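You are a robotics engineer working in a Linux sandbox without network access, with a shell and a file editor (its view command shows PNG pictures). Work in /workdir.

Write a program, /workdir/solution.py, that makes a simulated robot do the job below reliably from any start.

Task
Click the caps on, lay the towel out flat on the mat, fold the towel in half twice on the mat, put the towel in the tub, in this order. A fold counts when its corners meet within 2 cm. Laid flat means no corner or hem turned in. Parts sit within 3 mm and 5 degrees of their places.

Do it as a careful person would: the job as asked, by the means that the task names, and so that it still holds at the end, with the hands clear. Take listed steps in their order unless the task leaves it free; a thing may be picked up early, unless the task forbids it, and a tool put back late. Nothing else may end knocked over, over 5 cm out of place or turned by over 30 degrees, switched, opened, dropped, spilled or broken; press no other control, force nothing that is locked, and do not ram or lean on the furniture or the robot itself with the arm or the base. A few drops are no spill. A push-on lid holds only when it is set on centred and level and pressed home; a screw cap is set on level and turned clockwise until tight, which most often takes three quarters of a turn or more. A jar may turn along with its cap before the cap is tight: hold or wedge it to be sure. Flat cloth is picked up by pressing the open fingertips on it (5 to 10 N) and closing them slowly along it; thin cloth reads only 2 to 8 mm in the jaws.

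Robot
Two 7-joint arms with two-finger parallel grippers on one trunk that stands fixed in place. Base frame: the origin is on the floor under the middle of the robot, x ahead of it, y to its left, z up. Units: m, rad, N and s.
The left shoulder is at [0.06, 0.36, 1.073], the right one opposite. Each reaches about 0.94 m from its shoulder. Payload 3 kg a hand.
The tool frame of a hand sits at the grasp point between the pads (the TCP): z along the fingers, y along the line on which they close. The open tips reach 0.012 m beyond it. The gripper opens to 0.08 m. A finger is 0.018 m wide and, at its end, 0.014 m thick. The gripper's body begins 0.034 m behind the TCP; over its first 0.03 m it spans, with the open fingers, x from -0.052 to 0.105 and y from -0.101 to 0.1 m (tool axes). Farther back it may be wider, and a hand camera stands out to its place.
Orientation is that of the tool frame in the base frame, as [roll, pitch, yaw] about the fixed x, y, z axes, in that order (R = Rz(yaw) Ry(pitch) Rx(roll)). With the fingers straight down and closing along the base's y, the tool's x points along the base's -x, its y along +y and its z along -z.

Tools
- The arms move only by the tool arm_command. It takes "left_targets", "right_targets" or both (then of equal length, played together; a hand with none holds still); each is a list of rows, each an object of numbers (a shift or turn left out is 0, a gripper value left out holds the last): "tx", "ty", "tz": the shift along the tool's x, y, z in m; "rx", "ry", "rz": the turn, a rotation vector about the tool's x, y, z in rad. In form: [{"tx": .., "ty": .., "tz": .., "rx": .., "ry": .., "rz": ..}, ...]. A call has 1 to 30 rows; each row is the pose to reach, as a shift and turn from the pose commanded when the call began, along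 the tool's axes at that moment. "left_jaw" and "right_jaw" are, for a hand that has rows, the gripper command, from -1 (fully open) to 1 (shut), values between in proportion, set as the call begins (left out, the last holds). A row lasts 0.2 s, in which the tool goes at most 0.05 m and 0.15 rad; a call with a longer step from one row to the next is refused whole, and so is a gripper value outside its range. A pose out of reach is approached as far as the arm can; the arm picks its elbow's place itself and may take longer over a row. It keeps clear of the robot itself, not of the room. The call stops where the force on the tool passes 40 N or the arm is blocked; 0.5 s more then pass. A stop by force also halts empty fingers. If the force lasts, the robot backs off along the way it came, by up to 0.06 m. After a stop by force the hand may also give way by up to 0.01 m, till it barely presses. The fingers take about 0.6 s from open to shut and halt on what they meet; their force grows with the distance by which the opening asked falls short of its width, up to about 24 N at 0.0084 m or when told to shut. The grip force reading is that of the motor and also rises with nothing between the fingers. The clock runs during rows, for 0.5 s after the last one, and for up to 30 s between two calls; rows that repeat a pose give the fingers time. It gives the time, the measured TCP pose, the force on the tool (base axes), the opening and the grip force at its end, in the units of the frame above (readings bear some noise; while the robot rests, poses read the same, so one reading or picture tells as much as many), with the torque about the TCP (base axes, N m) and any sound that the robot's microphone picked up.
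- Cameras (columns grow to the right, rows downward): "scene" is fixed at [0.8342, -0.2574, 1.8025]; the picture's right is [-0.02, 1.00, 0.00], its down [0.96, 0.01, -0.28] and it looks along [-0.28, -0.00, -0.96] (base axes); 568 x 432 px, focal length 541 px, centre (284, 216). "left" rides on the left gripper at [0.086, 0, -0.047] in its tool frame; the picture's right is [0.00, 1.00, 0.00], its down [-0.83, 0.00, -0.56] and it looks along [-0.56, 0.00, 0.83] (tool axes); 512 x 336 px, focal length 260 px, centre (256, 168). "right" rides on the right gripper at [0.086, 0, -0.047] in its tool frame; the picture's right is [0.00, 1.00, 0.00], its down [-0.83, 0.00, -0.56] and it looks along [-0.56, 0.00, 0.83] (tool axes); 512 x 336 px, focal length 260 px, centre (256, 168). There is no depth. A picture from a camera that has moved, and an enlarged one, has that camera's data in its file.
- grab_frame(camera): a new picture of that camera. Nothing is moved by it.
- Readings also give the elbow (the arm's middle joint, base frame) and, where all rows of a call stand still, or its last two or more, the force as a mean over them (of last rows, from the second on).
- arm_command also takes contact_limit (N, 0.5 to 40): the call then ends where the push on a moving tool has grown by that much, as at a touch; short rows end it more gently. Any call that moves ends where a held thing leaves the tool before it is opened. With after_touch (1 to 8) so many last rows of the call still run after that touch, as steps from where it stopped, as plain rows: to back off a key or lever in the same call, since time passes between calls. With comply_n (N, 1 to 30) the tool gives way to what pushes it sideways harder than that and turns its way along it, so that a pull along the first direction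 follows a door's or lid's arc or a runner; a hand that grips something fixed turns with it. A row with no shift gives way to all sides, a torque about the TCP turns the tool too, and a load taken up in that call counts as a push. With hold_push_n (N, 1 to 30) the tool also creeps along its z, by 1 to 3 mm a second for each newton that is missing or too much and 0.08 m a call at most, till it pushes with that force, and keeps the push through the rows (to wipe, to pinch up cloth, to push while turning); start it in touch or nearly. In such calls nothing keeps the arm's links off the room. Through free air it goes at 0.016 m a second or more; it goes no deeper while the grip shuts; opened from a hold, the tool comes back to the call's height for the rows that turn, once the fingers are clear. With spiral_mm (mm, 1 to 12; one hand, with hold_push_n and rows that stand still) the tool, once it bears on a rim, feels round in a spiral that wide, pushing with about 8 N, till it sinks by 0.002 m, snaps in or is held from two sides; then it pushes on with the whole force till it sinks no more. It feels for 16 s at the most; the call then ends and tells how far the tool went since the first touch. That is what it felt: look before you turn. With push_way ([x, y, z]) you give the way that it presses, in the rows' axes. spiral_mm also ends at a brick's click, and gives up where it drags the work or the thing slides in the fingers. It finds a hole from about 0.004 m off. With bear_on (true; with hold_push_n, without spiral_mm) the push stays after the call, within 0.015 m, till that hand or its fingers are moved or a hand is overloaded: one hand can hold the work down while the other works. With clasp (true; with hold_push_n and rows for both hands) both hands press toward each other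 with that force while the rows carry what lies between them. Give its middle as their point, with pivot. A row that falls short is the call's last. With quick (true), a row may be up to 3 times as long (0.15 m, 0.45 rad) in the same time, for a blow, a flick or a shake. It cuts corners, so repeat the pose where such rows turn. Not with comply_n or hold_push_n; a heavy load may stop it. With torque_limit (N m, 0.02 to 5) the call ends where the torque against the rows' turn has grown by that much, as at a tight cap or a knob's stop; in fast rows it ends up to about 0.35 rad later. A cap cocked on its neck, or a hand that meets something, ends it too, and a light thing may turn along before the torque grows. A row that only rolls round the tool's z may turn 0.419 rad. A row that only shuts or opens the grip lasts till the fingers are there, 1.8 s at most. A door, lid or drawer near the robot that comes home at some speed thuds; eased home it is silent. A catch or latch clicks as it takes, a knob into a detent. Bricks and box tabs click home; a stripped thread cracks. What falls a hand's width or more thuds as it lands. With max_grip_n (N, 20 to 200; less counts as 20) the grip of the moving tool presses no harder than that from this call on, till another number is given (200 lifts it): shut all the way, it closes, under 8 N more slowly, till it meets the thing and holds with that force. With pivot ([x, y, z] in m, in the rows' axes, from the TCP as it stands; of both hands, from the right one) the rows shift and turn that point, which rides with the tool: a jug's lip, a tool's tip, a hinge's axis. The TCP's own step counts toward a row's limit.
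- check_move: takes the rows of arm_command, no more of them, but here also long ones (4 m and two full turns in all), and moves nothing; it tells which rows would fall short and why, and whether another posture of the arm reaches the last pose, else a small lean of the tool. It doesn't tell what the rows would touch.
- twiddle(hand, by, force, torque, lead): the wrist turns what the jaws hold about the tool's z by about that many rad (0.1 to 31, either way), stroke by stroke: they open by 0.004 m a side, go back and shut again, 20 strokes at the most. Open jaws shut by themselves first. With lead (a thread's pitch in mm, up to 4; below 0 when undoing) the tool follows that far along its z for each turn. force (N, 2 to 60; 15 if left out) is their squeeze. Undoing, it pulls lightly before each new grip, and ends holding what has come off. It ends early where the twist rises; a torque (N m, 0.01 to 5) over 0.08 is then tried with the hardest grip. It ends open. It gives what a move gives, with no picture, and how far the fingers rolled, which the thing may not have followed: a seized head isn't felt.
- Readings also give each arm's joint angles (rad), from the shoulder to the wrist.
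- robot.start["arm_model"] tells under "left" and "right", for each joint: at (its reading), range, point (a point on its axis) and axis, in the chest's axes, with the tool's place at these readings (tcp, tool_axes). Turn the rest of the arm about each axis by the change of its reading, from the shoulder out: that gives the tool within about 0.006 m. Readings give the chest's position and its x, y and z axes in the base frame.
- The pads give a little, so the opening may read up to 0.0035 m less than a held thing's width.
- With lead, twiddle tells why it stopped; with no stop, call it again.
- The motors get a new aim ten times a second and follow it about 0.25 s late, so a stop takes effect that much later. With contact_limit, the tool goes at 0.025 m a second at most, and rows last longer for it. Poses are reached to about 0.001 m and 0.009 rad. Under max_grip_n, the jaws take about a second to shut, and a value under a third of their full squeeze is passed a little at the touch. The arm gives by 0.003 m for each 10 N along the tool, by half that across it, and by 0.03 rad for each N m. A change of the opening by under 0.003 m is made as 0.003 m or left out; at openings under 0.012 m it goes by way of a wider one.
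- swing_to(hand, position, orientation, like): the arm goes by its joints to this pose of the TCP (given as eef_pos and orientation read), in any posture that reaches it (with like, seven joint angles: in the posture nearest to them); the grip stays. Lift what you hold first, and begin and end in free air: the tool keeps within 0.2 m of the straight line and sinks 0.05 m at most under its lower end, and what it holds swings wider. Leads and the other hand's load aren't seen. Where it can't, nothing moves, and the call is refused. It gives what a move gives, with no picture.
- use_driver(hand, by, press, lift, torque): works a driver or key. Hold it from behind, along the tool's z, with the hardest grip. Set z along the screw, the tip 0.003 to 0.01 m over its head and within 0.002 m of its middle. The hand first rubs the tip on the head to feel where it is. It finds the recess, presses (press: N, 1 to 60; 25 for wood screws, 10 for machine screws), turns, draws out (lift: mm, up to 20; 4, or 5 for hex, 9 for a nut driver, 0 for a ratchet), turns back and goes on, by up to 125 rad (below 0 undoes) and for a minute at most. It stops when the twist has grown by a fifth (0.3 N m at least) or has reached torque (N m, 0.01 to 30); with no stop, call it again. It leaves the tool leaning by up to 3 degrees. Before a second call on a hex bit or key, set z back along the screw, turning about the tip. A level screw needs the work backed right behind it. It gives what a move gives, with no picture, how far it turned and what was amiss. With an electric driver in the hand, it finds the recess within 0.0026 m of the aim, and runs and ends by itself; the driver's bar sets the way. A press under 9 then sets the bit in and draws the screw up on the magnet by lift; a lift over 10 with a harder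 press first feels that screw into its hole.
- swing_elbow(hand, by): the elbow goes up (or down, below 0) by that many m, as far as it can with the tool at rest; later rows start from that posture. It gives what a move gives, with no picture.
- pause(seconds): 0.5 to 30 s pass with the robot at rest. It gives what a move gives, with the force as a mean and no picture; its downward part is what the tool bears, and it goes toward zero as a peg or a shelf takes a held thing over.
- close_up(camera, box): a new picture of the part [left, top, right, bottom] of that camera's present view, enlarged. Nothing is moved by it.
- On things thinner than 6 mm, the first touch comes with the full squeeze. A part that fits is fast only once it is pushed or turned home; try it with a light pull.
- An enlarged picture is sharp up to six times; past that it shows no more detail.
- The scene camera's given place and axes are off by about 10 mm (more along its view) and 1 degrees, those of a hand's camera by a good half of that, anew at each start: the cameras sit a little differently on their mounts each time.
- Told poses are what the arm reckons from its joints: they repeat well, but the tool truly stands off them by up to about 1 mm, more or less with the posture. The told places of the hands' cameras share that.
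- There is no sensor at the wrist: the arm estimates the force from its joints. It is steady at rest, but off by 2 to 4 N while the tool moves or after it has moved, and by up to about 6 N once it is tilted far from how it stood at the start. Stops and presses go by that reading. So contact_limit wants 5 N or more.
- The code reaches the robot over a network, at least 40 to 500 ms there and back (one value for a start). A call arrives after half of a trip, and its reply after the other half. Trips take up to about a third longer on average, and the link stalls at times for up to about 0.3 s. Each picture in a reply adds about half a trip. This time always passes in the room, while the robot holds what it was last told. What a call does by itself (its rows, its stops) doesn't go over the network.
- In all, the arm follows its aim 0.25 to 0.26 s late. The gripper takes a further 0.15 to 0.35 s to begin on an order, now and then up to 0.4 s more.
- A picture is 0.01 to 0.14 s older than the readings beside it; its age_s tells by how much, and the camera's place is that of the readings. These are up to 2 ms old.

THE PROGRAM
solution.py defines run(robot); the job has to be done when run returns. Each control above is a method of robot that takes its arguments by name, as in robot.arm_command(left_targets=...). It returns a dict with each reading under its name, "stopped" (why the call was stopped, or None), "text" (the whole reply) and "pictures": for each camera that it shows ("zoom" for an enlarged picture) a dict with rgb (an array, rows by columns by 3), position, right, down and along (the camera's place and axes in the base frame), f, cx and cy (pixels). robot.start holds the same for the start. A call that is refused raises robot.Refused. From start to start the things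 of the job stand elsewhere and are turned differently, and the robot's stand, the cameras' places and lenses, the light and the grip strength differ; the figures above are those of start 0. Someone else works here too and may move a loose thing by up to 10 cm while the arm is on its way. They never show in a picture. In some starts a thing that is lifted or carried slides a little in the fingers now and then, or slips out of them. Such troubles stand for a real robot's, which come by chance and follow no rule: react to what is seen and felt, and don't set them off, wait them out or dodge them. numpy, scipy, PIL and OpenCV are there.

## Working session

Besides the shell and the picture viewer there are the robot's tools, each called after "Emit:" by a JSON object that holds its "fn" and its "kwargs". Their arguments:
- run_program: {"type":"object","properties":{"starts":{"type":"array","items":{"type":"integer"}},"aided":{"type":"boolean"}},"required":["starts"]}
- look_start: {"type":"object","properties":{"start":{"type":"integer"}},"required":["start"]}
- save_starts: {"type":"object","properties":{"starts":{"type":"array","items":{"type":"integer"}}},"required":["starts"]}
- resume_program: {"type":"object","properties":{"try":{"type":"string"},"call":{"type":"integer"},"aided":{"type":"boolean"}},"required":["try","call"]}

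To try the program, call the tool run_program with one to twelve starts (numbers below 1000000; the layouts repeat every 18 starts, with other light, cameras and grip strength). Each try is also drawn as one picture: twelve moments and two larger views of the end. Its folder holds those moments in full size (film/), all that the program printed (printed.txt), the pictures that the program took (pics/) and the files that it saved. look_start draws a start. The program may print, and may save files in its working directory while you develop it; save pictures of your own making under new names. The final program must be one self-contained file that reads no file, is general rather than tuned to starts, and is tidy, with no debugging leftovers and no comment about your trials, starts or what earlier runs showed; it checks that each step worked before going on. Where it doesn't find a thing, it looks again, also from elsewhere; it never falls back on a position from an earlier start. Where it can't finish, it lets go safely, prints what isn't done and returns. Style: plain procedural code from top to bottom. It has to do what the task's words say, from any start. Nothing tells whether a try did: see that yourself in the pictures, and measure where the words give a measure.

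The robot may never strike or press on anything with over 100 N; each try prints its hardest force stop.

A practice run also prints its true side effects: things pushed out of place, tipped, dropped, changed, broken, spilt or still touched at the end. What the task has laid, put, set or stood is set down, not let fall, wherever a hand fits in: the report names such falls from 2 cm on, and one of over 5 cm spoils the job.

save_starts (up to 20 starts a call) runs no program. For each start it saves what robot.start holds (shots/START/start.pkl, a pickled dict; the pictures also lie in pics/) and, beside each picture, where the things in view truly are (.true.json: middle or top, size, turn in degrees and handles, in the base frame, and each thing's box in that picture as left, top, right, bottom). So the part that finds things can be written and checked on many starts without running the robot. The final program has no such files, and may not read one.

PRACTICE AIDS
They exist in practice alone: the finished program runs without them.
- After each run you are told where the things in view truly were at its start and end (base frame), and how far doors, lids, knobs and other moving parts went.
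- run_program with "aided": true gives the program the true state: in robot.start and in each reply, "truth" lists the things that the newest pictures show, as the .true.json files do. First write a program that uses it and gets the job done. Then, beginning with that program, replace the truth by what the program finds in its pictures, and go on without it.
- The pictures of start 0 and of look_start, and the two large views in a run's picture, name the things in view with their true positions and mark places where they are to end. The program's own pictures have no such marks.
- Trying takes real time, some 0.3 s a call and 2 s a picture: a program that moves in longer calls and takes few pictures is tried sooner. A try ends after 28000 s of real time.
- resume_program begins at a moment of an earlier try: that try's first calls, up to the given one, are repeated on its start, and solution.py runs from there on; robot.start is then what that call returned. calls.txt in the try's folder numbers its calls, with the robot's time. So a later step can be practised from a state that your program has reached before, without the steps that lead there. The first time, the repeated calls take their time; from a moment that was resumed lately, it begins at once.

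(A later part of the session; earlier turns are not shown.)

```bash
cd /workdir && sed -n 1,420p src/c_cloth.py
```

```text
# ---------------------------------------------------------------- seeing the towel and the tub

CELL = 0.001
TUB_RIM = 0.79
TUB = np.array([[-0.1, 0.1, -0.1, -0.094, TUB_RIM], [-0.1, 0.1, 0.094, 0.1, TUB_RIM],
                [-0.1, -0.094, -0.1, 0.1, TUB_RIM], [0.094, 0.1, -0.1, 0.1, TUB_RIM]])


def red(view):
    """Where a picture shows the red of the towel."""
    r, g, b = channels(view)
    return (r - g > 0.28 * r + 4) & (g - b < 0.3 * (r - b) + 4)


def unhidden(view):
    """The pixels of a picture taken just now that no arm hides."""
    free = np.ones(view.rgb.shape[:2], np.uint8)
    for side in SIDES:
        centres, radii = arm_balls(side, joints_of(side)[None], opening(side))
        own = slice(-6, None) if side == view.camera else slice(None)
        for centre, radius in zip(centres[0, own], radii[own]):
            depth = (centre - view.eye) @ view.axes[:, 2]
            if depth > radius + 0.01:
                size = view.f * (radius * 1.3 + (0.003 if side == view.camera else 0.012)) / depth
                cv2.circle(free, np.int32(project(view, centre)), int(size), 0, -1)
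    return free


def bench_map(view, mask, z=MAT_TOP + 0.002):
    """A mask laid onto the bench: 1 where it holds, -1 where it does not, 0 where the bench is not seen."""
    plane = from_above(view, np.float32(mask * 2.0 - 1) * unhidden(view), W.mat + [-0.3, -0.3], (0.62, 0.86), z, CELL)
    return np.sign(plane)


def towel_in(maps, near=None):
    """The outline (anticlockwise) of the towel, or of its part near a point, in maps of the bench, and whether all of it was seen."""
    cloth = np.uint8((np.max(maps, 0) > 0) & (np.min(maps, 0) >= 0))
    cloth[515:, :220] = 0       # the filter bell is red as well
    found = contours_of(cv2.morphologyEx(cloth, cv2.MORPH_OPEN, np.ones((3, 3))), 3000 if near is None else 300)
    if not found:
        return None, False
    if near is not None:
        found.sort(key=lambda cells: np.linalg.norm(W.mat - 0.3 + cells[:, ::-1] * CELL - near, axis=1).min())
    unseen = cv2.dilate(np.uint8(~np.any(maps, 0)), np.ones((7, 7)))
    ring = np.vstack([found[0], found[0][:1]])[:, ::-1] * CELL
    way = np.r_[0, np.cumsum(np.linalg.norm(np.diff(ring, axis=0), axis=1))]
    ring = np.stack([np.interp(np.arange(0, way[-1], CELL), way, column) for column in ring.T], 1)
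    if cv2.contourArea(np.float32(ring), True) < 0:
        ring = ring[::-1]
    return W.mat + [-0.3, -0.3] + ring, not unseen[found[0][:, 1], found[0][:, 0]].any()


def corners_of(outline):
    """The points of an outline, each with its way inward and how much it is like a flat corner (0 to 1)."""
    count = len(outline)
    ahead, behind = (np.roll(outline, way * 22, 0) - outline for way in (-1, 1))
    angles = np.arctan2(ahead[:, 0] * behind[:, 1] - ahead[:, 1] * behind[:, 0], (ahead * behind).sum(1)) % (2 * np.pi)
    corners = []
    for i in np.argsort(angles)[:np.sum(angles < 2.72)]:
        if all(abs(wrap(i - corner.index, count)) > 24 for corner in corners):
            (p, a, first), (q, b, second) = (line_through(outline[(i + way * np.arange(8, 45)) % count]) for way in (1, -1))
            blunt = np.hypot((outline[i] - p) @ left_of(a), (outline[i] - q) @ left_of(b))
            flaws = np.array([a @ b / 0.2, max(first, second) / 0.0028, blunt / 0.007])
            square = np.exp(-flaws @ flaws)
            inward = unit(a + b) if square > 0.2 else unit(ahead[i] + behind[i])
            corners.append(SimpleNamespace(index=i, xy=outline[i], inward=inward, angle=angles[i], square=square))
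    return corners


def line_through(points):
    """The middle and the direction of a run of points, and how far they stray from that line."""
    middle = points.mean(0)
    along = np.linalg.svd(points - middle, full_matrices=False)[2][0]
    return middle, along * np.sign(along @ (points[-1] - points[0])), abs((points - middle) @ left_of(along)).max()


def frame_of(outline):
    """The four points where the straight sides of a roughly oblong outline would meet, anticlockwise."""
    box = cv2.boxPoints(cv2.minAreaRect(np.float32(outline))).astype(float)
    box = box[np.argsort([heading(point - box.mean(0)) for point in box])]
    for reach in (0.02, 0.005):
        lines = []
        for a, b in zip(box, np.roll(box, -1, 0)):
            part = (outline - a) @ (b - a) / ((b - a) @ (b - a))
            near = (abs(part - 0.5) < 0.36) & (abs((outline - a) @ left_of(unit(b - a))) < reach)
            lines.append(line_through(outline[near] if near.sum() > 20 else np.array([a, b]))[:2])
        box = np.array([p + a * ((q - p) @ left_of(b)) / (a @ left_of(b)) for (p, a), (q, b) in zip(lines[-1:] + lines, lines)])
    return box


def area_of(outline):
    return cv2.contourArea(np.float32(outline))


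def towel_view(side):
    """The map of the towel in a new picture of a hand's camera; a wide view also tells where the manifold is now."""
    view = look(side)
    W.view = view
    if side == "right" and view.eye[2] > TABLE + 0.25:
        find_ports(view)
    return bench_map(view, red(view))


def see_towel():
    """Look at the towel from two places or more, beginning where it was left; returns its outline."""
    maps = []
    for turn in range(8):
        held = holds_cloth("left")
        side = "left" if W.towel[1] > W.mat[1] + 0.25 and not held else "right"
        aim = np.clip(W.towel + [0.02, 0.08 * (-1) ** turn], W.mat - [0.2, 0.15], W.mat + [0.15, 0.03 if held else 0.36])
        park(OTHER[side])
        travel(side, looking(side, aim, 0.0, 0.40 + 0.02 * (turn // 2), 0.3), 0.08)
        maps.append(towel_view(side))
        outline, whole = towel_in(maps)
        if outline is None:
            W.towel, maps = W.mat + [(0.1, 0.35), (0.0, 0.0), (-0.1, 0.3)][turn % 3], []
            continue
        W.towel = (outline.min(0) + outline.max(0)) / 2
        if held or len(maps) > (1 if whole else 3):
            return outline
    raise Unfinished("the towel was not found")


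def tub_in(view):
    """The tub's middle and turn, from the outline that its rim and its base make in a picture, or None."""
    r, g, b = channels(view)
    for pixels in contours_of((b - r > 0.25 * b + 4) & (b - g > 0.12 * b), 2000):
        levels = np.stack([on_plane(view, pixels[::3], z) for z in (TUB_RIM, TABLE)])

        def misfit(x):
            return abs((levels - x[:2]) @ np.array([toward(x[2]), left_of(toward(x[2]))]).T).max(2).min(0) - 0.1

        middle, _, degrees = cv2.minAreaRect(np.float32(levels[0]))
        fit = least_squares(misfit, [*middle, np.radians(degrees)], loss="cauchy", f_scale=0.003)
        if np.mean(abs(fit.fun) < 0.005) > 0.6:
            return fit.x[:2], wrap(fit.x[2], np.pi / 2)
    return None


def see_tub():
    """Look for the tub, first from where the left hand parks; returns how far it has moved."""
    for aim in (None, (-0.1, 0.35), (0.1, 0.35), (-0.1, 0.15)):
        if aim:
            travel("left", looking("left", W.mat + aim, -np.pi / 2, 0.45, 0.5))
        else:
            park("left")
        tub = tub_in(look("left"))
        if tub:
            before, W.things["tub"] = W.things.get("tub", tub)[0], (*tub, TUB)
            say('tub', tub[0] - W.mat, tub[1], [np.array(t['centre'][:2]) - W.mat for t in thing('tub') if 'centre' in t])
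            park("left")
            return np.linalg.norm(tub[0] - before)
    raise Unfinished("the tub was not found")


# ---------------------------------------------------------------- handling cloth

TOWEL_SIDE = 0.29
DIAGONAL = 0.415
TOUCH = MAT_TOP + TIP + 0.0015  # height of the TCP with the fingertips on one layer of cloth
BITE = 0.017                    # how far from a corner's tip the fingers take it
RIDGE = 0.047                   # the opening with which they pinch up an even ridge


def middle_yaw(side, xy):
    """The turn of the hand at a place that leaves the wrist as far to go either way."""
    return heading(xy - SHOULDER[side][:2]) + 0.78 * INWARD[side]


def in_yaw_range(side, xy, yaw):
    """The same turn of the hand, as the angle that the wrist can make at a place."""
    return middle_yaw(side, xy) + wrap(yaw - middle_yaw(side, xy))


def holding_pose(side, xy, z, yaw, lean=(0.0, 0.0)):
    """A pose for a hand with cloth in it, turned and leaned as the arm needs to get there."""
    yaw = np.clip(yaw, middle_yaw(side, xy) - 2.45, middle_yaw(side, xy) + 2.45)
    return within_reach(side, pose_at(xy, z, yaw, lean))


def low_poses(side, xy, closing, turns, gap, shifts=((0.0, 0.0),), rise=0.0):
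    """Poses with the fingertips on the cloth that close about along a direction and have room to shift, the best first."""
    poses, costs = [], []
    for turn, half, lean in itertools.product(turns, (0.5, -0.5), (0.0, 0.1, -0.1, 0.2, -0.2, 0.4, -0.4, 0.6, -0.6, -0.8)):
        yaw = in_yaw_range(side, xy, heading(closing) + turn + half * np.pi)
        poses.append(pose_at(xy - 0.004 * lean * toward(yaw), TOUCH + rise + 0.005 * abs(lean), yaw, lean * toward(yaw)))
        costs.append(0.012 * abs(turn) + 0.008 * abs(lean) + 0.001 * abs(yaw - middle_yaw(side, xy)))
    space = np.min([room(side, poses + pose_at(shift, 0), gap) for shift in shifts], 0)
    best = []
    for i in np.argsort(costs - np.minimum(space, 0.006)):
        if space[i] > 0.001 and all(abs(poses[i][3] - pose[3]) > 0.1 for pose in best):
            best.append(poses[i])
    return best


def grips_at(side, corner, bite=BITE):
    """Ways to pinch a corner, the best first: a sharp one across its tip, any from its tip inward."""
    xy, grips = corner.xy + bite * corner.inward, []
    if corner.angle < 1.95:
        gap = min(0.08, 2 * (bite + 0.009) * np.tan(max(corner.angle, 1.4) / 2) + 0.01)
        grips += [SimpleNamespace(pose=pose, gap=gap, across=True, corner=corner)
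                  for pose in low_poses(side, xy, left_of(corner.inward), (0.0, 0.2, -0.2, 0.4, -0.4), gap)]
    if not grips or corner.square < 0.2:
        grips += [SimpleNamespace(pose=pose, gap=2 * bite + 0.012, across=False, corner=corner)
                  for pose in low_poses(side, xy, corner.inward, (0.0, 0.35, -0.35, 0.7, -0.7), 2 * bite + 0.012)]
    return grips


def top_grips(side, corner):
    """Ways to pinch only the uppermost layer near a corner, the best first."""
    poses = low_poses(side, corner.xy + 0.05 * corner.inward, corner.inward, (0.0, 0.4, -0.4, 0.8, -0.8, 1.57), 0.048, rise=0.004)
    return [SimpleNamespace(pose=pose, gap=0.048, across=False, corner=corner) for pose in poses]


def hem_grips(side, xy, along):
    """Ways to pinch up a ridge across a hem, the best first."""
    return [SimpleNamespace(pose=pose, gap=RIDGE, corner=None) for pose in low_poses(side, xy, along, (0.0,), RIDGE)]


def touch_down(poses, force):
    """Lower the fingertips until they bear on what lies at poses ({side: pose}), and press with about that force."""
    for side, pose in poses.items():
        for limit in (5, 8):
            move({side: raised(pose, -0.008)}, step=0.003, contact_limit=limit)
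            if pose_of(side)[2] < pose[2] + 0.0025:
                break
    move({side: raised(pose_of(side), -0.0003 * force) for side in poses})


def bear_down(poses, depth=0.0015):
    """Lower the fingertips a little below poses ({side: pose}); the arm's give makes the force."""
    move({side: raised(pose, 0.006) for side, pose in poses.items()}, step=0.01)
    move({side: raised(pose, -depth) for side, pose in poses.items()}, step=0.004)


def set_jaws(sides, gap, rows=2, **options):
    """Bring the fingers to an opening; a stop by force halts them, so they are told again."""
    for _ in range(3):
        if not stand(sides, rows, gap, **options)["stopped"]:
            break


def pinch_ridges(grips, least=0.0025):
    """With the hands above their grips ({side: grip}), pinch up the flat cloth; tells whether all of them hold it."""
    for depth in (least, 0.0035, 0.0045):
        empty = {side: grip for side, grip in grips.items() if not holds_cloth(side)}
        if empty:
            move({side: raised(grip.pose, 0.02) for side, grip in empty.items()}, gaps={side: grip.gap for side, grip in empty.items()}, rest=2)
            bear_down({side: grip.pose for side, grip in empty.items()}, depth)
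            set_jaws(empty, 0.0, max_grip_n=20)
            for side in empty: show('ridge %.1f' % (1000 * depth), side)
    return all(map(holds_cloth, grips))


def pinch(side, grip, tuck=0.0):
    """Press the open fingertips down at a corner or a hem and close them; tells whether they hold cloth."""
    corner = grip.corner
    travel(side, grip.pose, grip.gap, 0.86, tuck, 0.05)
    if corner is None:
        return pinch_ridges({side: grip})
    for deeper in (0.0, 0.004, 0.008):
        outline, _ = towel_in([towel_view(side)], corner.xy)
        if outline is None or np.linalg.norm(outline - corner.xy, axis=1).min() > 0.03:
            return False
        shifts = [seen.xy - corner.xy for seen in corners_of(outline) if seen.inward @ corner.inward > 0.7]
        shift = min([shift for shift in shifts if np.linalg.norm(shift) < 0.025] or [np.zeros(2)], key=np.linalg.norm)
        aims = grip.pose + np.outer([1.0, 0.6, 0.3, 0.0], [*(shift + deeper * corner.inward), 0, 0, 0, 0])
        aim = aims[np.argmax(room(side, aims, grip.gap, tuck=tuck) > -0.002)]
        move({side: raised(aim, 0.012)}, gaps={side: grip.gap + 2.5 * deeper})
        if grip.across and deeper < 0.008:
            touch_down({side: aim}, 0)
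            set_jaws([side], 0.0, 3, max_grip_n=20)
        else:
            touch_down({side: aim}, 6)
            stand([side], 3, 0.0, hold_push_n=7, push_way=(-measured(side)[1][2]).tolist(), max_grip_n=20)
        show('pinch %s %s %d lean%.1f' % ('X' if grip.across else 'R', (shift * 1000).round(), deeper * 1000, np.linalg.norm(aim[4:])), side)
        if opening(side) > 0.004:
            stand([side], 3, 0.0)
        if holds_cloth(side):
            grip.pose, W.twist[side] = aim, heading(corner.inward) - aim[3]
            W.at_tip[side] = np.linalg.norm(aim[:2] - corner.xy - shift) < 0.035
            move({side: raised(aim, 0.006)})
            return True
        move({side: raised(grip.pose, 0.05)}, gaps={side: grip.gap})
    return False


def let_go(*sides):
    set_jaws(sides, 0.04)
    move({side: raised(pose_of(side), 0.04) for side in sides}, step=0.03)


def plan_hands(options, styles, ways_of):
    """One of each hand's grips, the elbows' tucks and the first style for which the arms have room, or None."""
    choices, resting = [], {side: joints_of(side) for side in SIDES}
    ranks = sorted(itertools.product(*(range(len(grips)) for grips in options.values())), key=sum)
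    for choice, tucks in itertools.product(ranks, ({"left": 0.0, "right": 0.0}, {"left": 0.0, "right": 0.12})):
        grips = {side: options[side][i] for side, i in zip(options, choice)}
        starts = {side: posture(side, grip.pose, tucks[side])[0][0] for side, grip in grips.items()}
        if room_between({**resting, **starts})[0] > 0.005:
            choices.append((grips, tucks, starts))
        if len(choices) == 8:
            break
    for style in styles:
        for grips, tucks, starts in choices:
            if way_room(ways_of(grips, style), starts) > 0.001:
                return grips, tucks, style
    return None


def go_above(grips, tucks, above=0.035):
    """Take the hands to just above their grips ({side: grip}), the left one first."""
    park("right")
    for side in SIDES:
        travel(side, grips[side].pose, grips[side].gap, 0.85, tucks[side], above)


def presses_at(side, xy, shift, across=None):
    """Ways to press on the cloth and shift it: with the fingers shut, or a little open across a line."""
    turns = (0.0, 0.4, -0.4, 0.8, -0.8, 1.2, -1.2, 1.57) if across is None else (0.0, 0.2, -0.2, 0.4, -0.4)
    return [SimpleNamespace(pose=pose, gap=0.0 if across is None else 0.016, shift=pose_at(shift, 0.0))
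            for pose in low_poses(side, xy, (0.0, 1.0) if across is None else left_of(across), turns, 0.04, [(0.0, 0.0), shift])]


def stroke(options, depth):
    """Press with both hands, spread the fingers that are open and shift them; tells whether the hands could."""
    plan = plan_hands(options, [None], lambda grips, _: {side: [grip.pose, grip.pose + grip.shift] for side, grip in grips.items()})
    if plan is None:
        say('NO STROKE', [len(o) for o in options.values()])
        return False
    grips, tucks, _ = plan
    go_above(grips, tucks)
    bear_down({side: grip.pose for side, grip in grips.items()}, depth)
    if any(grip.gap for grip in grips.values()):
        set_jaws([side for side in SIDES if grips[side].gap], 0.04, max_grip_n=20)
    move({side: pose_of(side) + grips[side].shift for side in SIDES}, step=0.004)
    say('stroke', *['%s y%.1f l%.1f g%d s%d F%s' % (side[0], g.pose[3], np.linalg.norm(g.pose[4:]), 1000 * g.gap, 1000 * np.linalg.norm(g.shift), np.round(W.now[side + '_contact_force'])) for side, g in grips.items()])
    move({side: raised(pose_of(side), 0.05) for side in SIDES})
    return True


def carry(ways, **options):
    """Move hands that hold the towel; if that fails, put down what they still hold. Tells whether it worked."""
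    stopped = move(ways, **options)
    if not stopped and all(map(holds_cloth, ways)):
        return True
    say('CARRY FAILED', stopped)
    for z in (None, 0.79):
        move({side: within_reach(side, pose_at(W.mat + [-0.05, 0.03 - 0.11 * INWARD[side]], z or max(pose_of(side)[2], 0.86),
                                               pose_of(side)[3])) for side in ways})
    let_go(*ways)
    return False


def laying(first, last, length):
    """Points (xy, z, part of the way) on which a hand draws cloth that hangs by a length out on the bench."""
    return [(first + gone * (last - first), TOUCH + 0.008 + left * length, 1 - left)
            for gone, left in ((0.0, 1.0), (0.38, 0.7), (0.64, 0.35), (0.88, 0.05), (1.0, 0.0))]


# ---------------------------------------------------------------- spreading the towel

def lane():
    """How far to the left of the mat's middle the towel lies clear of the manifold and within the left hand's reach."""
    middle, yaw, _ = W.things["manifold"]
    edge = middle[1] + 0.075 * abs(np.sin(yaw)) + 0.02 * abs(np.cos(yaw))
    beyond = np.linalg.norm(W.mat + [0.13, 0.145] - SHOULDER["left"][:2]) - 0.85
    return float(np.clip(max(edge + 0.008 + TOWEL_SIDE / 2 - W.mat[1], beyond), 0.0, 0.033))


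def one_hand_way(side, grip, first, last):
    """From a grip up till the towel hangs over `first` (to the fifth pose), and down onto the bench toward `last`."""
    pose, turn = grip.pose, wrap(heading(last - first) - heading(-grip.corner.inward))
    yaw = in_yaw_range(side, last, pose[3] + turn)
    steps = [(pose[:2] + 0.03 * unit(W.towel - pose[:2]), 0.82, pose[3]), (W.towel, 1.0, (pose[3] + yaw) / 2),
             (W.towel, 1.16, yaw), (first, 1.16, yaw)] + [(xy, z, yaw) for xy, z, _ in laying(first, last, 0.38)]
    return [pose] + [holding_pose(side, *step) for step in steps]


def hang_by_one(corners, grips_of):
    """Hang the towel from the first corner that can be had and draw it out; the left hand keeps its hold."""
    lines = W.mat + [((-0.14, -0.09), (0.12, 0.27)), ((-0.12, -0.02), (0.13, 0.33)), ((-0.02, -0.03), (0.12, 0.38)),
                     ((0.12, 0.28), (-0.14, -0.07))]
    for corner, side in itertools.product(corners, SIDES):
        park(OTHER[side])
        grips = sorted(grips_of(side, corner)[:6], key=lambda grip: np.cos(grip.pose[3] - heading(corner.inward)) < 0)
        for line, grip in itertools.product(lines, grips):
            way = one_hand_way(side, grip, *line)
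            if way_room({side: way}, {side: posture(side, grip.pose)[0][0]}) > 0.001:
                snap('one', W.view, None, [corner.xy])
                if not pinch(side, grip):
                    break
                if carry({side: way[1:5]}, rest=3) and carry({side: way[5:]}, step=0.035):
                    W.towel = line.mean(0)
                    if side == "right" or line[1, 1] < line[0, 1]:
                        let_go(side)
                return


def two_hand_ways(grips, style, span=None):
    """From two grips up till the towel hangs between the hands (to the fifth pose), and down onto the mat."""
    left, right = (grips[side].pose[:2] for side in SIDES)
    angle, middle, ways = wrap(heading(left - right) - np.pi / 2), (left + right) / 2, {}
    first, last = (W.mat + [x, style.y] for x in style.x)
    top, span = TOUCH + style.length + 0.04, span or np.linalg.norm(left - right) + style.slack
    for side, grip in grips.items():
        out, squared = -INWARD[side], grip.pose[3] - angle
        hanging = squared + wrap(np.pi / 2 - squared, np.pi)
        hung, turn = hanging, style.back * (squared - hanging)
        if style.turned:        # a hem hangs straight where the corner's tip points the way that it is drawn
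            twist = heading(grip.corner.inward) - grip.pose[3]
            hung += wrap(heading(first - last) - twist + wrap(twist, np.pi / 2) - hanging)
            turn = INWARD[side] * np.sign(first[0] - last[0]) * np.pi / 4
        steps = [(middle, 0.81, 0.0, 0), *((middle + part * (W.mat + [0.0, style.y] - middle), z, part, 1)
                                           for part, z in ((0.33, 0.95), (0.67, top), (1.0, top + 0.01)))]
        steps = [(xy + out * (np.linalg.norm(left - right) / 2 - style.slack) * toward(np.pi / 2 + angle * (1 - part)), z,
                  grip.pose[3] + part * (hanging - grip.pose[3]), (0, -out * style.lean * leaning))
                 for xy, z, part, leaning in steps]
```

```bash
cd /workdir && sed -n 420,630p src/c_cloth.py
```

```text
                 for xy, z, part, leaning in steps]
        steps += [(xy + [0, out * (span - style.turned * (0.019 - 0.012 * part ** 3)) / 2], z, hung + part ** 3 * turn, (0, -out * style.lean * (1 - part)))
                  for xy, z, part in [(first, top, 0.0)] + laying(first, last, style.length)]
        ways[side] = [grip.pose] + [holding_pose(side, *step) for step in steps]
    return ways


def doubling_styles(length):
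    """Ways to draw the towel onto the mat when it hangs doubled, by some length."""
    return [SimpleNamespace(x=x, y=y, lean=lean, turned=False, back=0, length=length, slack=0.0)
            for x, y in (((-0.1, 0.14), 0.08), ((-0.12, 0.11), 0.07), ((-0.12, 0.12), 0.1), ((-0.12, 0.11), 0.05))
            for lean in (0.0, 0.45)]


def hem_styles(trails_near):
    """Ways to draw the towel onto the mat when it hangs by a hem, first those that keep the same face up."""
    away, back = [(-0.19, 0.13), (-0.2, 0.12), (-0.17, 0.125)], [(0.165, -0.155), (0.18, -0.138), (0.13, -0.165)]
    same, flipped = (away, back) if trails_near else (back, away)
    return [SimpleNamespace(x=x, y=lane(), lean=lean, turned=turned, back=back, length=0.265, slack=0.01)
            for xs, turned, back in ((same, True, 1), (flipped, False, -1)) for x in xs for lean in (0.0, 0.45)]


def apart(poses):
    return np.linalg.norm(poses["left"][:3] - poses["right"][:3])


def stretch():
    """Draw the hands apart until the hem between them is taut."""
    for limit in (5, 6, 7):
        here = {side: pose_of(side) for side in SIDES}
        if apart(here) < 0.273:
            more = (0.3 - apart(here)) * unit(here["left"][:2] - here["right"][:2])
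            move({side: here[side] - [*(INWARD[side] * more / 2), 0, 0, 0, 0] for side in SIDES}, step=0.004, contact_limit=limit)


def hem_pairs(outline, corners):
    """Pairs of corners (for the left and the right hand) at the ends of a hem, the best first."""
    pairs = []
    for a, b in itertools.product([held_corner(outline)] if holds_cloth("left") else corners, corners):
        span, angle = np.linalg.norm(a.xy - b.xy), abs(wrap(heading(a.xy - b.xy) - np.pi / 2))
        off = (outline - b.xy) @ left_of(unit(a.xy - b.xy))
        bulge, blunt = min(off.max(), -off.min()), max(a.angle, 1.7) + max(b.angle, 1.7) - 3.4
        if 0.24 < span < 0.315 and bulge < 0.03 and blunt < 0.9 and angle < 2.0:
            merit = a.square + b.square - 12 * abs(span - 0.285) - 30 * bulge - blunt - 0.4 * angle
            pairs.append(SimpleNamespace(left=a, right=b, merit=merit, trails_near=off.mean() > 0))
    return sorted(pairs, key=lambda pair: -pair.merit)


def held_corner(outline):
    held = pose_of("left")[:2]
    inward = unit(outline.mean(0) - held)
    return SimpleNamespace(xy=held - BITE * inward, inward=inward, angle=1.0, square=0.5)


def beside_corner(outline, corner):
    """Grips for the right hand on the far hem beside a corner: hung from there, the upper layer ends in a free corner."""
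    along = unit(corner.inward - left_of(corner.inward))
    for reach, inset in itertools.product((0.075, 0.065, 0.055), (0.02, 0.026)):
        xy = corner.xy + reach * along + inset * left_of(along)
        if min(cv2.pointPolygonTest(np.float32(outline), tuple(xy + way * 0.032 * along), True) for way in (-1, 1)) > 0.007:
            return hem_grips("right", xy, along)
    return []


def hang_by_two(options, styles, by_hem):
    """Hang the towel from one of each hand's grips and draw it down onto the mat; tells whether the hands could try.

    Unless it hangs by a hem, the left hand keeps its hold.
    """
    if holds_cloth("left"):
        pose = pose_of("left")
        options["left"] = [SimpleNamespace(pose=pose, corner=SimpleNamespace(inward=toward(pose[3] + W.twist["left"])))]
    plan = plan_hands(options, styles, two_hand_ways)
    say('pair', [len(o) for o in options.values()], plan and ([g.pose[3] for g in plan[0].values()], plan[1]['right'], plan[2]))
    if plan is None:
        return False
    grips, tucks, style = plan
    snap('two', W.view, None, [g.pose[:2] for g in grips.values()])
    park("right")
    if not ((holds_cloth("left") or pinch("left", grips["left"])) and pinch("right", grips["right"], tucks["right"])):
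        return True
    W.towel, W.leading = W.mat + [0.0, style.y], int(style.x[1] > 0)
    if not carry({side: way[1:5] for side, way in two_hand_ways(grips, style).items()}):
        return True
    if by_hem and all(W.at_tip.values()):
        stretch()
    span, options = apart({side: pose_of(side) for side in SIDES}) - 0.002, []
    say('hang %.3f' % span)
    for style in [style] + styles:
        ways = {side: [pose_of(side)] + way[5:] for side, way in two_hand_ways(grips, style, span).items()}
        options.append((min(way_room(ways, {side: joints_of(side) for side in SIDES}), 0.001), ways))
        if options[-1][0] == 0.001:
            break
    space, ways = max(options, key=lambda option: option[0])
    if space < 0.001 or len(options) > 1: say('lay', space, style)
    if carry({side: way[1] for side, way in ways.items()}, rest=3) and carry({side: way[2:] for side, way in ways.items()}, step=0.03):
        let_go(*(SIDES if by_hem else ["right"]))
    return True


def hang_by_hem(pair, grips_of):
    options = {"left": [] if holds_cloth("left") else grips_at("left", pair.left), "right": grips_of("right", pair.right)}
    return hang_by_two(options, hem_styles(pair.trails_near), True)


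def named(frame):
    """The corners of an oblong, as {side: (near, far)}."""
    near_right, far_right, far_left, near_left = np.roll(frame, -np.argmin(frame.sum(1)), 0)
    return {"left": np.array([near_left, far_left]), "right": np.array([near_right, far_right])}


def draw_apart(outline, left, right, inward):
    """Flatten the two corners of a diagonal between spreading fingertips and draw them apart until it is taut.

    A corner whose tip might turn under is drawn inward by its entry in `inward`, and the other one the further out.
    """
    line, options = unit(left - right), {}
    slack = max(DIAGONAL - np.linalg.norm(left - right), 0.0) / 2 + 0.002
    centring = np.clip((W.mat + [-0.01, lane()] - (left + right) / 2) @ line, -slack, slack)
    if max(inward):
        centring = (slack + max(inward)) * (1 if inward[1] > inward[0] else -1)
    for side, corner, out in (("left", left, line), ("right", right, -line)):
        tip, shift = outline[np.argmin(np.linalg.norm(outline - corner - 0.03 * out, axis=1))], centring * line + slack * out
        options[side] = presses_at(side, tip - 0.036 * out, shift, line) + presses_at(side, tip - 0.05 * out, shift)
    return stroke(options, 0.0015)


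def flatness(outline):
    """An outline's corners and area, and how far its sides, corners and hems are from those of the flat towel."""
    ends = named(frame_of(outline))
    frame = np.stack([ends[side] for side in SIDES])
    sides = np.concatenate([np.linalg.norm(np.diff(frame, axis=axis), axis=-1).ravel() for axis in (0, 1)])
    ring = np.float32(frame.reshape(4, 2)[[0, 1, 3, 2]])
    say('SEEN %.3f' % (area_of(outline) / TOWEL_SIDE ** 2), (sides * 1000).round(), (np.linalg.norm(outline - frame[:, :, None], axis=-1).min(-1).ravel() * 1000).round(), 'bow %.1f' % (1000 * max(abs(cv2.pointPolygonTest(ring, point, True)) for point in outline[::4].tolist())))
    return SimpleNamespace(frame=frame, cover=area_of(outline) / TOWEL_SIDE ** 2, sides=abs(sides - TOWEL_SIDE - 0.003).max(),
                           corners=np.linalg.norm(outline - frame[:, :, None], axis=-1).min(-1),
                           hems=max(abs(cv2.pointPolygonTest(ring, point, True)) for point in outline[::4].tolist()))


def smooth_out(outline):
    """Draw the diagonals of a spread towel taut in turn while that helps; returns its outline and whether it lies flat."""
    covers, k = [], None
    while True:
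        seen = flatness(outline)
        frame, covers = seen.frame, covers + [seen.cover]
        if seen.cover < 0.9 or seen.sides > 0.04 or seen.corners.max() > 0.02 or abs(frame - W.mat).max() > 0.195:
            return outline, False
        snap('flat', W.view, outline, frame.reshape(-1, 2))
        if len(covers) > 2 and seen.cover > 0.99 and seen.sides < 0.011 and seen.corners.max() < 0.008 and seen.hems < 0.01:
            if abs(frame - W.mat).max() < 0.182:
                return outline, True
        inward = np.where(seen.corners > 0.008, seen.corners + 0.006, 0.0)
        if len(covers) < 3:
            inward[:, W.leading] = np.maximum(inward[:, W.leading], 0.007)
        k = int(np.argmin(np.linalg.norm(frame[0] - frame[1, ::-1], axis=1))) if k is None else 1 - k
        stalled = len(covers) > 6 or (len(covers) > 4 and covers[-1] < covers[-3] + 0.012)
        if stalled or not draw_apart(outline, frame[0, k], frame[1, 1 - k], (inward[0, k], inward[1, 1 - k])):
            return outline, False
        outline = see_towel()


def spread_towel(last):
    """Lay the towel out flat on the mat; returns its corners.

    Hung by one corner and drawn out, it ends in the opposite one. Hung from there too and laid down doubled, it shows
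    a third corner, and so it can be hung by a hem. `last` names the way in which it was last hung.
    """
    strays = holds = 0
    while W.now["t"] < W.patience:
        outline = see_towel()
        holds = holds + 1 if holds_cloth("left") else 0
        if not holds:
            outline, flat = smooth_out(outline)
            if flat:
                own('FLAT')
                return named(frame_of(outline))
        corners, held = corners_of(outline), pose_of("left")[:2]
        tail = max(corners, key=lambda corner: np.linalg.norm(corner.xy - held))
        diagonal = np.linalg.norm(tail.xy - held) > 0.335
        if holds: say('tail', np.linalg.norm(tail.xy - held), tail.square, area_of(outline) / TOWEL_SIDE ** 2)
        hemmed = area_of(outline) > 0.62 * TOWEL_SIDE ** 2 or (holds and last != "one")
        if holds > 4:
            let_go("left")
        elif hemmed and any(hang_by_hem(pair, top_grips if last == "tips" else grips_at) for pair in hem_pairs(outline, corners)[:3]):
            last = last if holds_cloth("left") else "hem"
        elif not holds:
            start = W.mat + [0.12, 0.3] if last in ("one", "tips") else W.towel
            corners.sort(key=lambda corner: 0.2 * abs(corner.angle - 1.57) - corner.square - 4 * np.linalg.norm(corner.xy - start))
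            hang_by_one(corners, top_grips if strays % 3 == 2 else grips_at)
            last = "one"
        elif diagonal and tail.square > 0.1 and hang_by_two({"right": beside_corner(outline, tail)}, doubling_styles(0.2), False):
            last = "aslant"
        elif last == "one" and hang_by_two({"right": grips_at("right", tail)}, doubling_styles(0.235), False):
            last, strays = "tips", strays + (not diagonal)
            if not diagonal:
                let_go("left")
        else:
            snap('letgo', W.view, outline)
            let_go("left")
        say('did', last)
    raise Unfinished("the towel does not lie flat")


def shake_out():
    """Undo folds: hang the towel from its uppermost layer, near the corner where the hems lie."""
    outline = see_towel()
    if area_of(outline) < 0.62 * TOWEL_SIDE ** 2:
        hang_by_one(sorted(corners_of(outline), key=lambda corner: corner.xy.sum()), top_grips)
```

```bash
cd /workdir && cat src/d_fold.py
```

```text
# ---------------------------------------------------------------- folding

LEAN = 0.34                     # hands that work close together lean toward each other by this much
DRAG = 0.175                    # how far the hands go to draw the doubled towel out on the mat


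def see_folded():
    """The outline of the folded towel, seen from straight above."""
    park("left")
    poses = np.array([looking("right", W.towel - [0.03, 0.0], yaw, 0.32, 0.05) for yaw in (np.pi, 0.0)])
    travel("right", poses[np.argmax(room("right", poses, 0.08) > 0.02)], 0.08)
    outline, whole = towel_in([towel_view("right")])
    return outline if whole else see_towel()


def size_of(outline):
    """The short and the long side of the smallest oblong round an outline, and the part of it that is filled."""
    short, long = sorted(cv2.minAreaRect(np.float32(outline))[1])
    return short, long, area_of(outline) / (short * long)


def draw_back(height):
    """Lift both hands straight up, and then further up and apart."""
    here = {side: pose_of(side) for side in SIDES}
    move({side: [raised(pose, height), within_reach(side, pose + pose_at(0.04 * unit(pose[:2] - here[OTHER[side]][:2]), height + 0.04))]
          for side, pose in here.items()}, step=0.02)


def lay_doubled(ways):
    """Hang the towel by its crease (at the fourth pose), lay it down and open the fingers; tells whether that worked."""
    if not (carry({side: way[1:4] for side, way in ways.items()}, step=0.025, rest=2) and not meet('hung')
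            and carry({side: way[4:] for side, way in ways.items()}, step=0.02)):
        return False
    meet('laid')
    set_jaws(SIDES, 0.03, max_grip_n=200)
    return True


def first_fold_ways(grips, last):
    """From grips on both side hems up till the halves hang together (at the fourth pose), and down away from the robot."""
    left, right = (grips[side].pose[:2] for side in SIDES)
    middle, half, angle = (left + right) / 2, np.linalg.norm(left - right) / 2, wrap(heading(left - right) - np.pi / 2)
    first = last - [DRAG, 0.0]
    steps = [(middle, TOUCH + 0.06, 0), (middle, TOUCH + 0.13, 0), (first, TOUCH + 0.165, 1)]
    steps += [(xy, z, 1) for xy, z, _ in laying(first, last, 0.145)]
    return {side: [grip.pose] + [holding_pose(side, xy - INWARD[side] * half * toward(np.pi / 2 + angle * (1 - part)),
                                              z + grip.pose[2] - TOUCH, grip.pose[3] - part * angle, (1 - part) * grip.pose[4:])
                                 for xy, z, part in steps]
            for side, grip in grips.items()}


def strip_x():
    """Where both hands have room to work on the middle of the doubled towel."""
    return max(W.mat[0] - 0.08, 0.46)


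def strip_places():
    """Places where the hands can end the first fold with the towel clear of the manifold and within the left hand's reach."""
    middle, yaw, boxes = W.things["manifold"]
    turn = Rotation.from_rotvec([0, 0, yaw]).as_matrix()
    for spare, x, y in itertools.product((0.004, -0.02), strip_x() + np.array([0.06, 0.08, 0.1]),
                                         np.clip(W.mat[1] + [0.0, 0.016, 0.028], -0.33, W.mat[1] + 0.028)):
        edge = np.linspace([x - DRAG, y - 0.146, TABLE], [x + 0.02, y - 0.146, TABLE], 20) - [*middle, 0]
        if box_gap(edge @ turn, np.zeros(20), boxes) > spare:
            yield np.array([x, y])


def centre_on_hem(side, grip):
    """Shift a grip along its closing line, half way to the towel's middle as the camera of the hand above it sees that."""
    view, along, reach = look(side), left_of(toward(grip.pose[3])), np.arange(-0.17, 0.17, 0.0005)
    pixels = project(view, np.c_[grip.pose[:2] + np.outer(reach, along), np.full(len(reach), MAT_TOP + 0.001)])
    cloth = reach[cv2.remap(np.float32(red(view)), np.float32(pixels[None]), None, cv2.INTER_LINEAR)[0] > 0.5]
    say('chord', side[0], len(cloth) and ((cloth[-1] - cloth[0]) * 1000, (cloth[-1] + cloth[0]) * 500 * np.sign(along[0])))
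    if len(cloth) and 0.28 < cloth[-1] - cloth[0] < 0.305:
        grip.pose[:2] += (cloth[0] + cloth[-1]) / 4 * along
    true_offset(side, grip)


def first_fold(ends):
    """Lift the towel by the middle of its side hems and lay it down doubled; tells whether the hands did so."""
    options = {side: hem_grips(side, (near + far) / 2 + 0.02 * INWARD[side] * left_of(along), along)
               for side, (near, far) in ends.items() for along in [unit(far - near)]}
    plan = plan_hands(options, strip_places(), first_fold_ways)
    say('fold plan', [len(o) for o in options.values()], plan and ([g.pose[3:] for g in plan[0].values()], plan[1]['right'], plan[2] - W.mat))
    if plan is None:
        return False
    grips, tucks, last = plan
    go_above(grips, tucks, 0.12)
    for side, grip in grips.items():
        centre_on_hem(side, grip)
    if not pinch_ridges(grips):
        let_go(*SIDES)
        return False
    W.towel = last - [0.06, 0.0]
    if not lay_doubled(first_fold_ways(grips, last)):
        return False
    move({side: pose_of(side) + pose_at((0.035, 0.0), 0.0) for side in SIDES}, step=0.015)      # tips the crease over
    draw_back(0.04)
    return True


def abreast(steps):
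    """Ways of the hands, leaning toward each other, for steps of middle, height, span and the left one's bearing."""
    return {side: np.array([within_reach(side, pose_at(xy, z + 0.002, in_yaw_range(side, xy, heading(inward)), LEAN * inward))
                            for middle, z, span, angle in steps
                            for inward in [INWARD[side] * toward(angle)] for xy in [middle - inward * span / 2]])
            for side in SIDES}


def roomiest(choices):
    """The first of several pairs of ways on which the arms have room, or else the roomiest, and the elbows' tucks for it."""
    tried = []
    for ways in choices:
        for tucks in ((-0.06, -0.06), (-0.1, 0.0), (0.0, 0.0), (0.0, -0.1)):
            tucks = dict(zip(SIDES, tucks))
            tried.append((way_room(ways, {side: posture(side, ways[side][0], tucks[side])[0][0] for side in SIDES}), ways, tucks))
            if tried[-1][0] > 0.002:
                say('room', len(tried), tried[-1][0])
                return ways, tucks
    say('NO ROOM', max(t[0] for t in tried))
    return max(tried, key=lambda choice: choice[0])[1:]


def second_fold_ways(near, far):
    """Ways from grips on the middle of the strip's hems and of its crease up (to the fourth pose), and down to the left."""
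    span, angle = np.linalg.norm(near - far), heading(far - near) + np.pi
    middle = (near + far) / 2
    for x, back, end in itertools.product(strip_x() + np.array([0.0, -0.03, 0.03]), (0.125, 0.1, 0.075), (0.1, 0.078, 0.056)):
        first, last = np.array([x, middle[1] - back]), np.array([x, W.mat[1] + end])
        steps = [(middle, TOUCH + z, span, angle) for z in (0.0, 0.06, 0.13)] + [(first, TOUCH + 0.155, span, np.pi)]
        yield abreast(steps + [(xy, z, span, np.pi) for xy, z, _ in laying(first, last, 0.133)])


def hems_in(view, xy, ahead):
    """Where the lower hem lies, along a line through a point, and how far it sticks out from under the upper one."""
    along, found = np.arange(-0.025, 0.04, 0.00025), []
    for aside in np.linspace(-0.028, 0.028, 9):
        pixels = project(view, np.c_[xy + aside * left_of(ahead) + np.outer(along, ahead), np.full(len(along), MAT_TOP + 0.002)])
        is_red, light = (cv2.remap(np.float32(image), np.float32(pixels[None]), None, cv2.INTER_LINEAR)[0]
                         for image in (red(view), channels(view)[1]))
        first = np.argmax(np.convolve(is_red, np.ones(8) / 8)[7:] > 0.9)
        dark = light[first:] < 0.7 * np.median(light[first:])
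        bands = np.flatnonzero(dark[1:] & ~dark[:-1])
        found.append((along[first], 0.00025 * min([band for band in bands if band > 12], default=0)))
    lower, bare = np.median(found, 0)
    return xy + lower * ahead, bare


def bare_lower_hem(hem, ahead, overhang):
    """Push the middle of the upper hem back till the fingertips can bear on the lower one; returns where to pinch."""
    pose = within_reach("left", pose_at(hem, TOUCH + 0.002, heading(ahead), LEAN * ahead))
    park("right")
    travel("left", pose, RIDGE, 0.85, -0.06, 0.035)
    for attempt in range(4):
        view = close_look("left", [[*(hem + (x, y)), MAT_TOP] for x in (-0.04, 0.04) for y in (-0.04, 0.04)], 2)
        lower, bare = hems_in(view, hem, ahead); hem_dump(view); say('hems', (lower - hem) @ ahead, bare, overhang); meet('hems')
        if bare > 0.007 or attempt == 3:
            return lower + max(0.007, bare - 0.0035) * ahead
        press = pose + pose_at(lower - hem + (bare + W.pull) * ahead, 0.0)
        push = pose_at((0.011 - bare + (0.0 if bare or attempt else overhang)) * ahead, 0.0)
        move({"left": raised(press, 0.02)})
        bear_down({"left": press}, 0.0005)
        move({"left": pose_of("left") + push}, step=0.004)
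        move({"left": [raised(press + push, 0.02), raised(pose, 0.035)]}, step=0.03)


def second_fold():
    """Pinch both layers of the strip across its middle and lay it down doubled again; tells whether the hands did so."""
    outline = see_folded()
    short, long, filled = size_of(outline)
    snap('strip', W.view, outline); say('STRIP', short, long, filled); meet('FOLD1'); dump('strip', outline)
    if not (0.135 < short < 0.159 and 0.275 < long < 0.315 and filled > 0.92):
        return False
    ends = named(frame_of(outline))
    middle, ahead = np.mean([*ends.values()], (0, 1)), -left_of(unit(ends["left"].mean(0) - ends["right"].mean(0)))
    across = (outline - middle)[abs((outline - middle) @ left_of(ahead)) < 0.04] @ ahead
    hem, crease = np.median(across[across < 0]), np.median(across[across > 0])
    near = bare_lower_hem(middle + hem * ahead, ahead, np.clip(2 * (crease - hem - 0.148), 0.0, 0.012))
    ways, tucks = roomiest(second_fold_ways(near, middle + (crease - 0.005) * ahead))
    grips = {side: SimpleNamespace(pose=way[0], gap=RIDGE) for side, way in ways.items()}
    go_above(grips, tucks)
    true_offset2(grips)
    if not pinch_ridges(grips, W.depth):
        let_go(*SIDES)
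        return False
    W.towel = (ways["left"][-1, :2] + ways["right"][-1, :2]) / 2 - [0.0, 0.06]
    if not lay_doubled(ways):
        return False
    say('release', *[pose_of(side)[:2] - W.mat for side in SIDES])
    draw_back(0.04); shot('fin')
    return True


# ---------------------------------------------------------------- into the tub

def tub_ways(near, far):
    """Ways from grips on the last crease up beside the tub (to the fourth pose), and over its rim down into it."""
    tub, yaw, _ = W.things["tub"]
    span, angle, onward = np.linalg.norm(near - far), heading(far - near) + np.pi, toward(yaw + np.pi / 2)
    steps = [((near + far) / 2, TOUCH + z, span, angle) for z in (0.0, 0.08, 0.19)]
    return abreast(steps + [(tub + y * onward, TOUCH + z, span, np.pi + yaw) for y, z in W.tubway])


def gather_crease(poses, tucks, outward):
    """Set one finger of each hand on the folded towel and draw its crease up against it with the other."""
    def at(gap):
        return {side: pose + pose_at(W.k * gap / 2 * outward, W.rise, 0.0, -W.tilt * outward) for side, pose in poses.items()}

    go_above({side: SimpleNamespace(pose=pose, gap=W.gaps[0]) for side, pose in at(W.gaps[0]).items()}, tucks)
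    bear_down(at(W.gaps[0]), 0.0); show('down', 'left'); show('down', 'right'); meet('down')
    if W.peeks: peek('down', 'left', poses['left'][:2], 0.04)
    for gap in W.gaps[1:]:
        move(at(gap), gaps=dict.fromkeys(SIDES, gap), rest=1)
    set_jaws(SIDES, 0.0, max_grip_n=20); show('scooped', 'left'); show('scooped', 'right'); meet('scooped')
    if W.peeks: peek('scooped', 'left', poses['left'][:2], 0.04)
    return all(map(holds_cloth, SIDES))


def put_in_tub(outline):
    """Take the folded towel by both ends of its last crease and lay it into the tub; tells whether the hands did so."""
    near, far = named(frame_of(outline))["left"]
    ahead = unit(far - near)
    outward = left_of(ahead)
    see_tub()
    ways, tucks = roomiest(tub_ways(near + inset * ahead - W.deep * outward, far - inset * ahead - W.deep * outward)
                           for inset in (0.012, 0.008))
    say('regrip', *[way[0, :2] - W.mat for way in ways.values()]); W.ways = ways
    if not gather_crease({side: way[0] for side, way in ways.items()}, tucks, outward):
        let_go(*SIDES)
        return False
    if not lay_doubled(ways):
        return False
    W.towel = W.things["tub"][0]
    draw_back(0.07)
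    return True


def see_in_tub():
    """The outline of the towel in the tub, seen from straight above, or None."""
    park("right")
    poses = np.array([looking("left", W.things["tub"][0], yaw, 0.34, 0.0) for yaw in (-np.pi, -np.pi / 2, 0.0)])
    travel("left", poses[np.argmax(room("left", poses, 0.08) > 0.02)], 0.08)
    view = look("left"); W.view = view
    return towel_in([bench_map(view, red(view), TABLE + 0.007)])[0]
```

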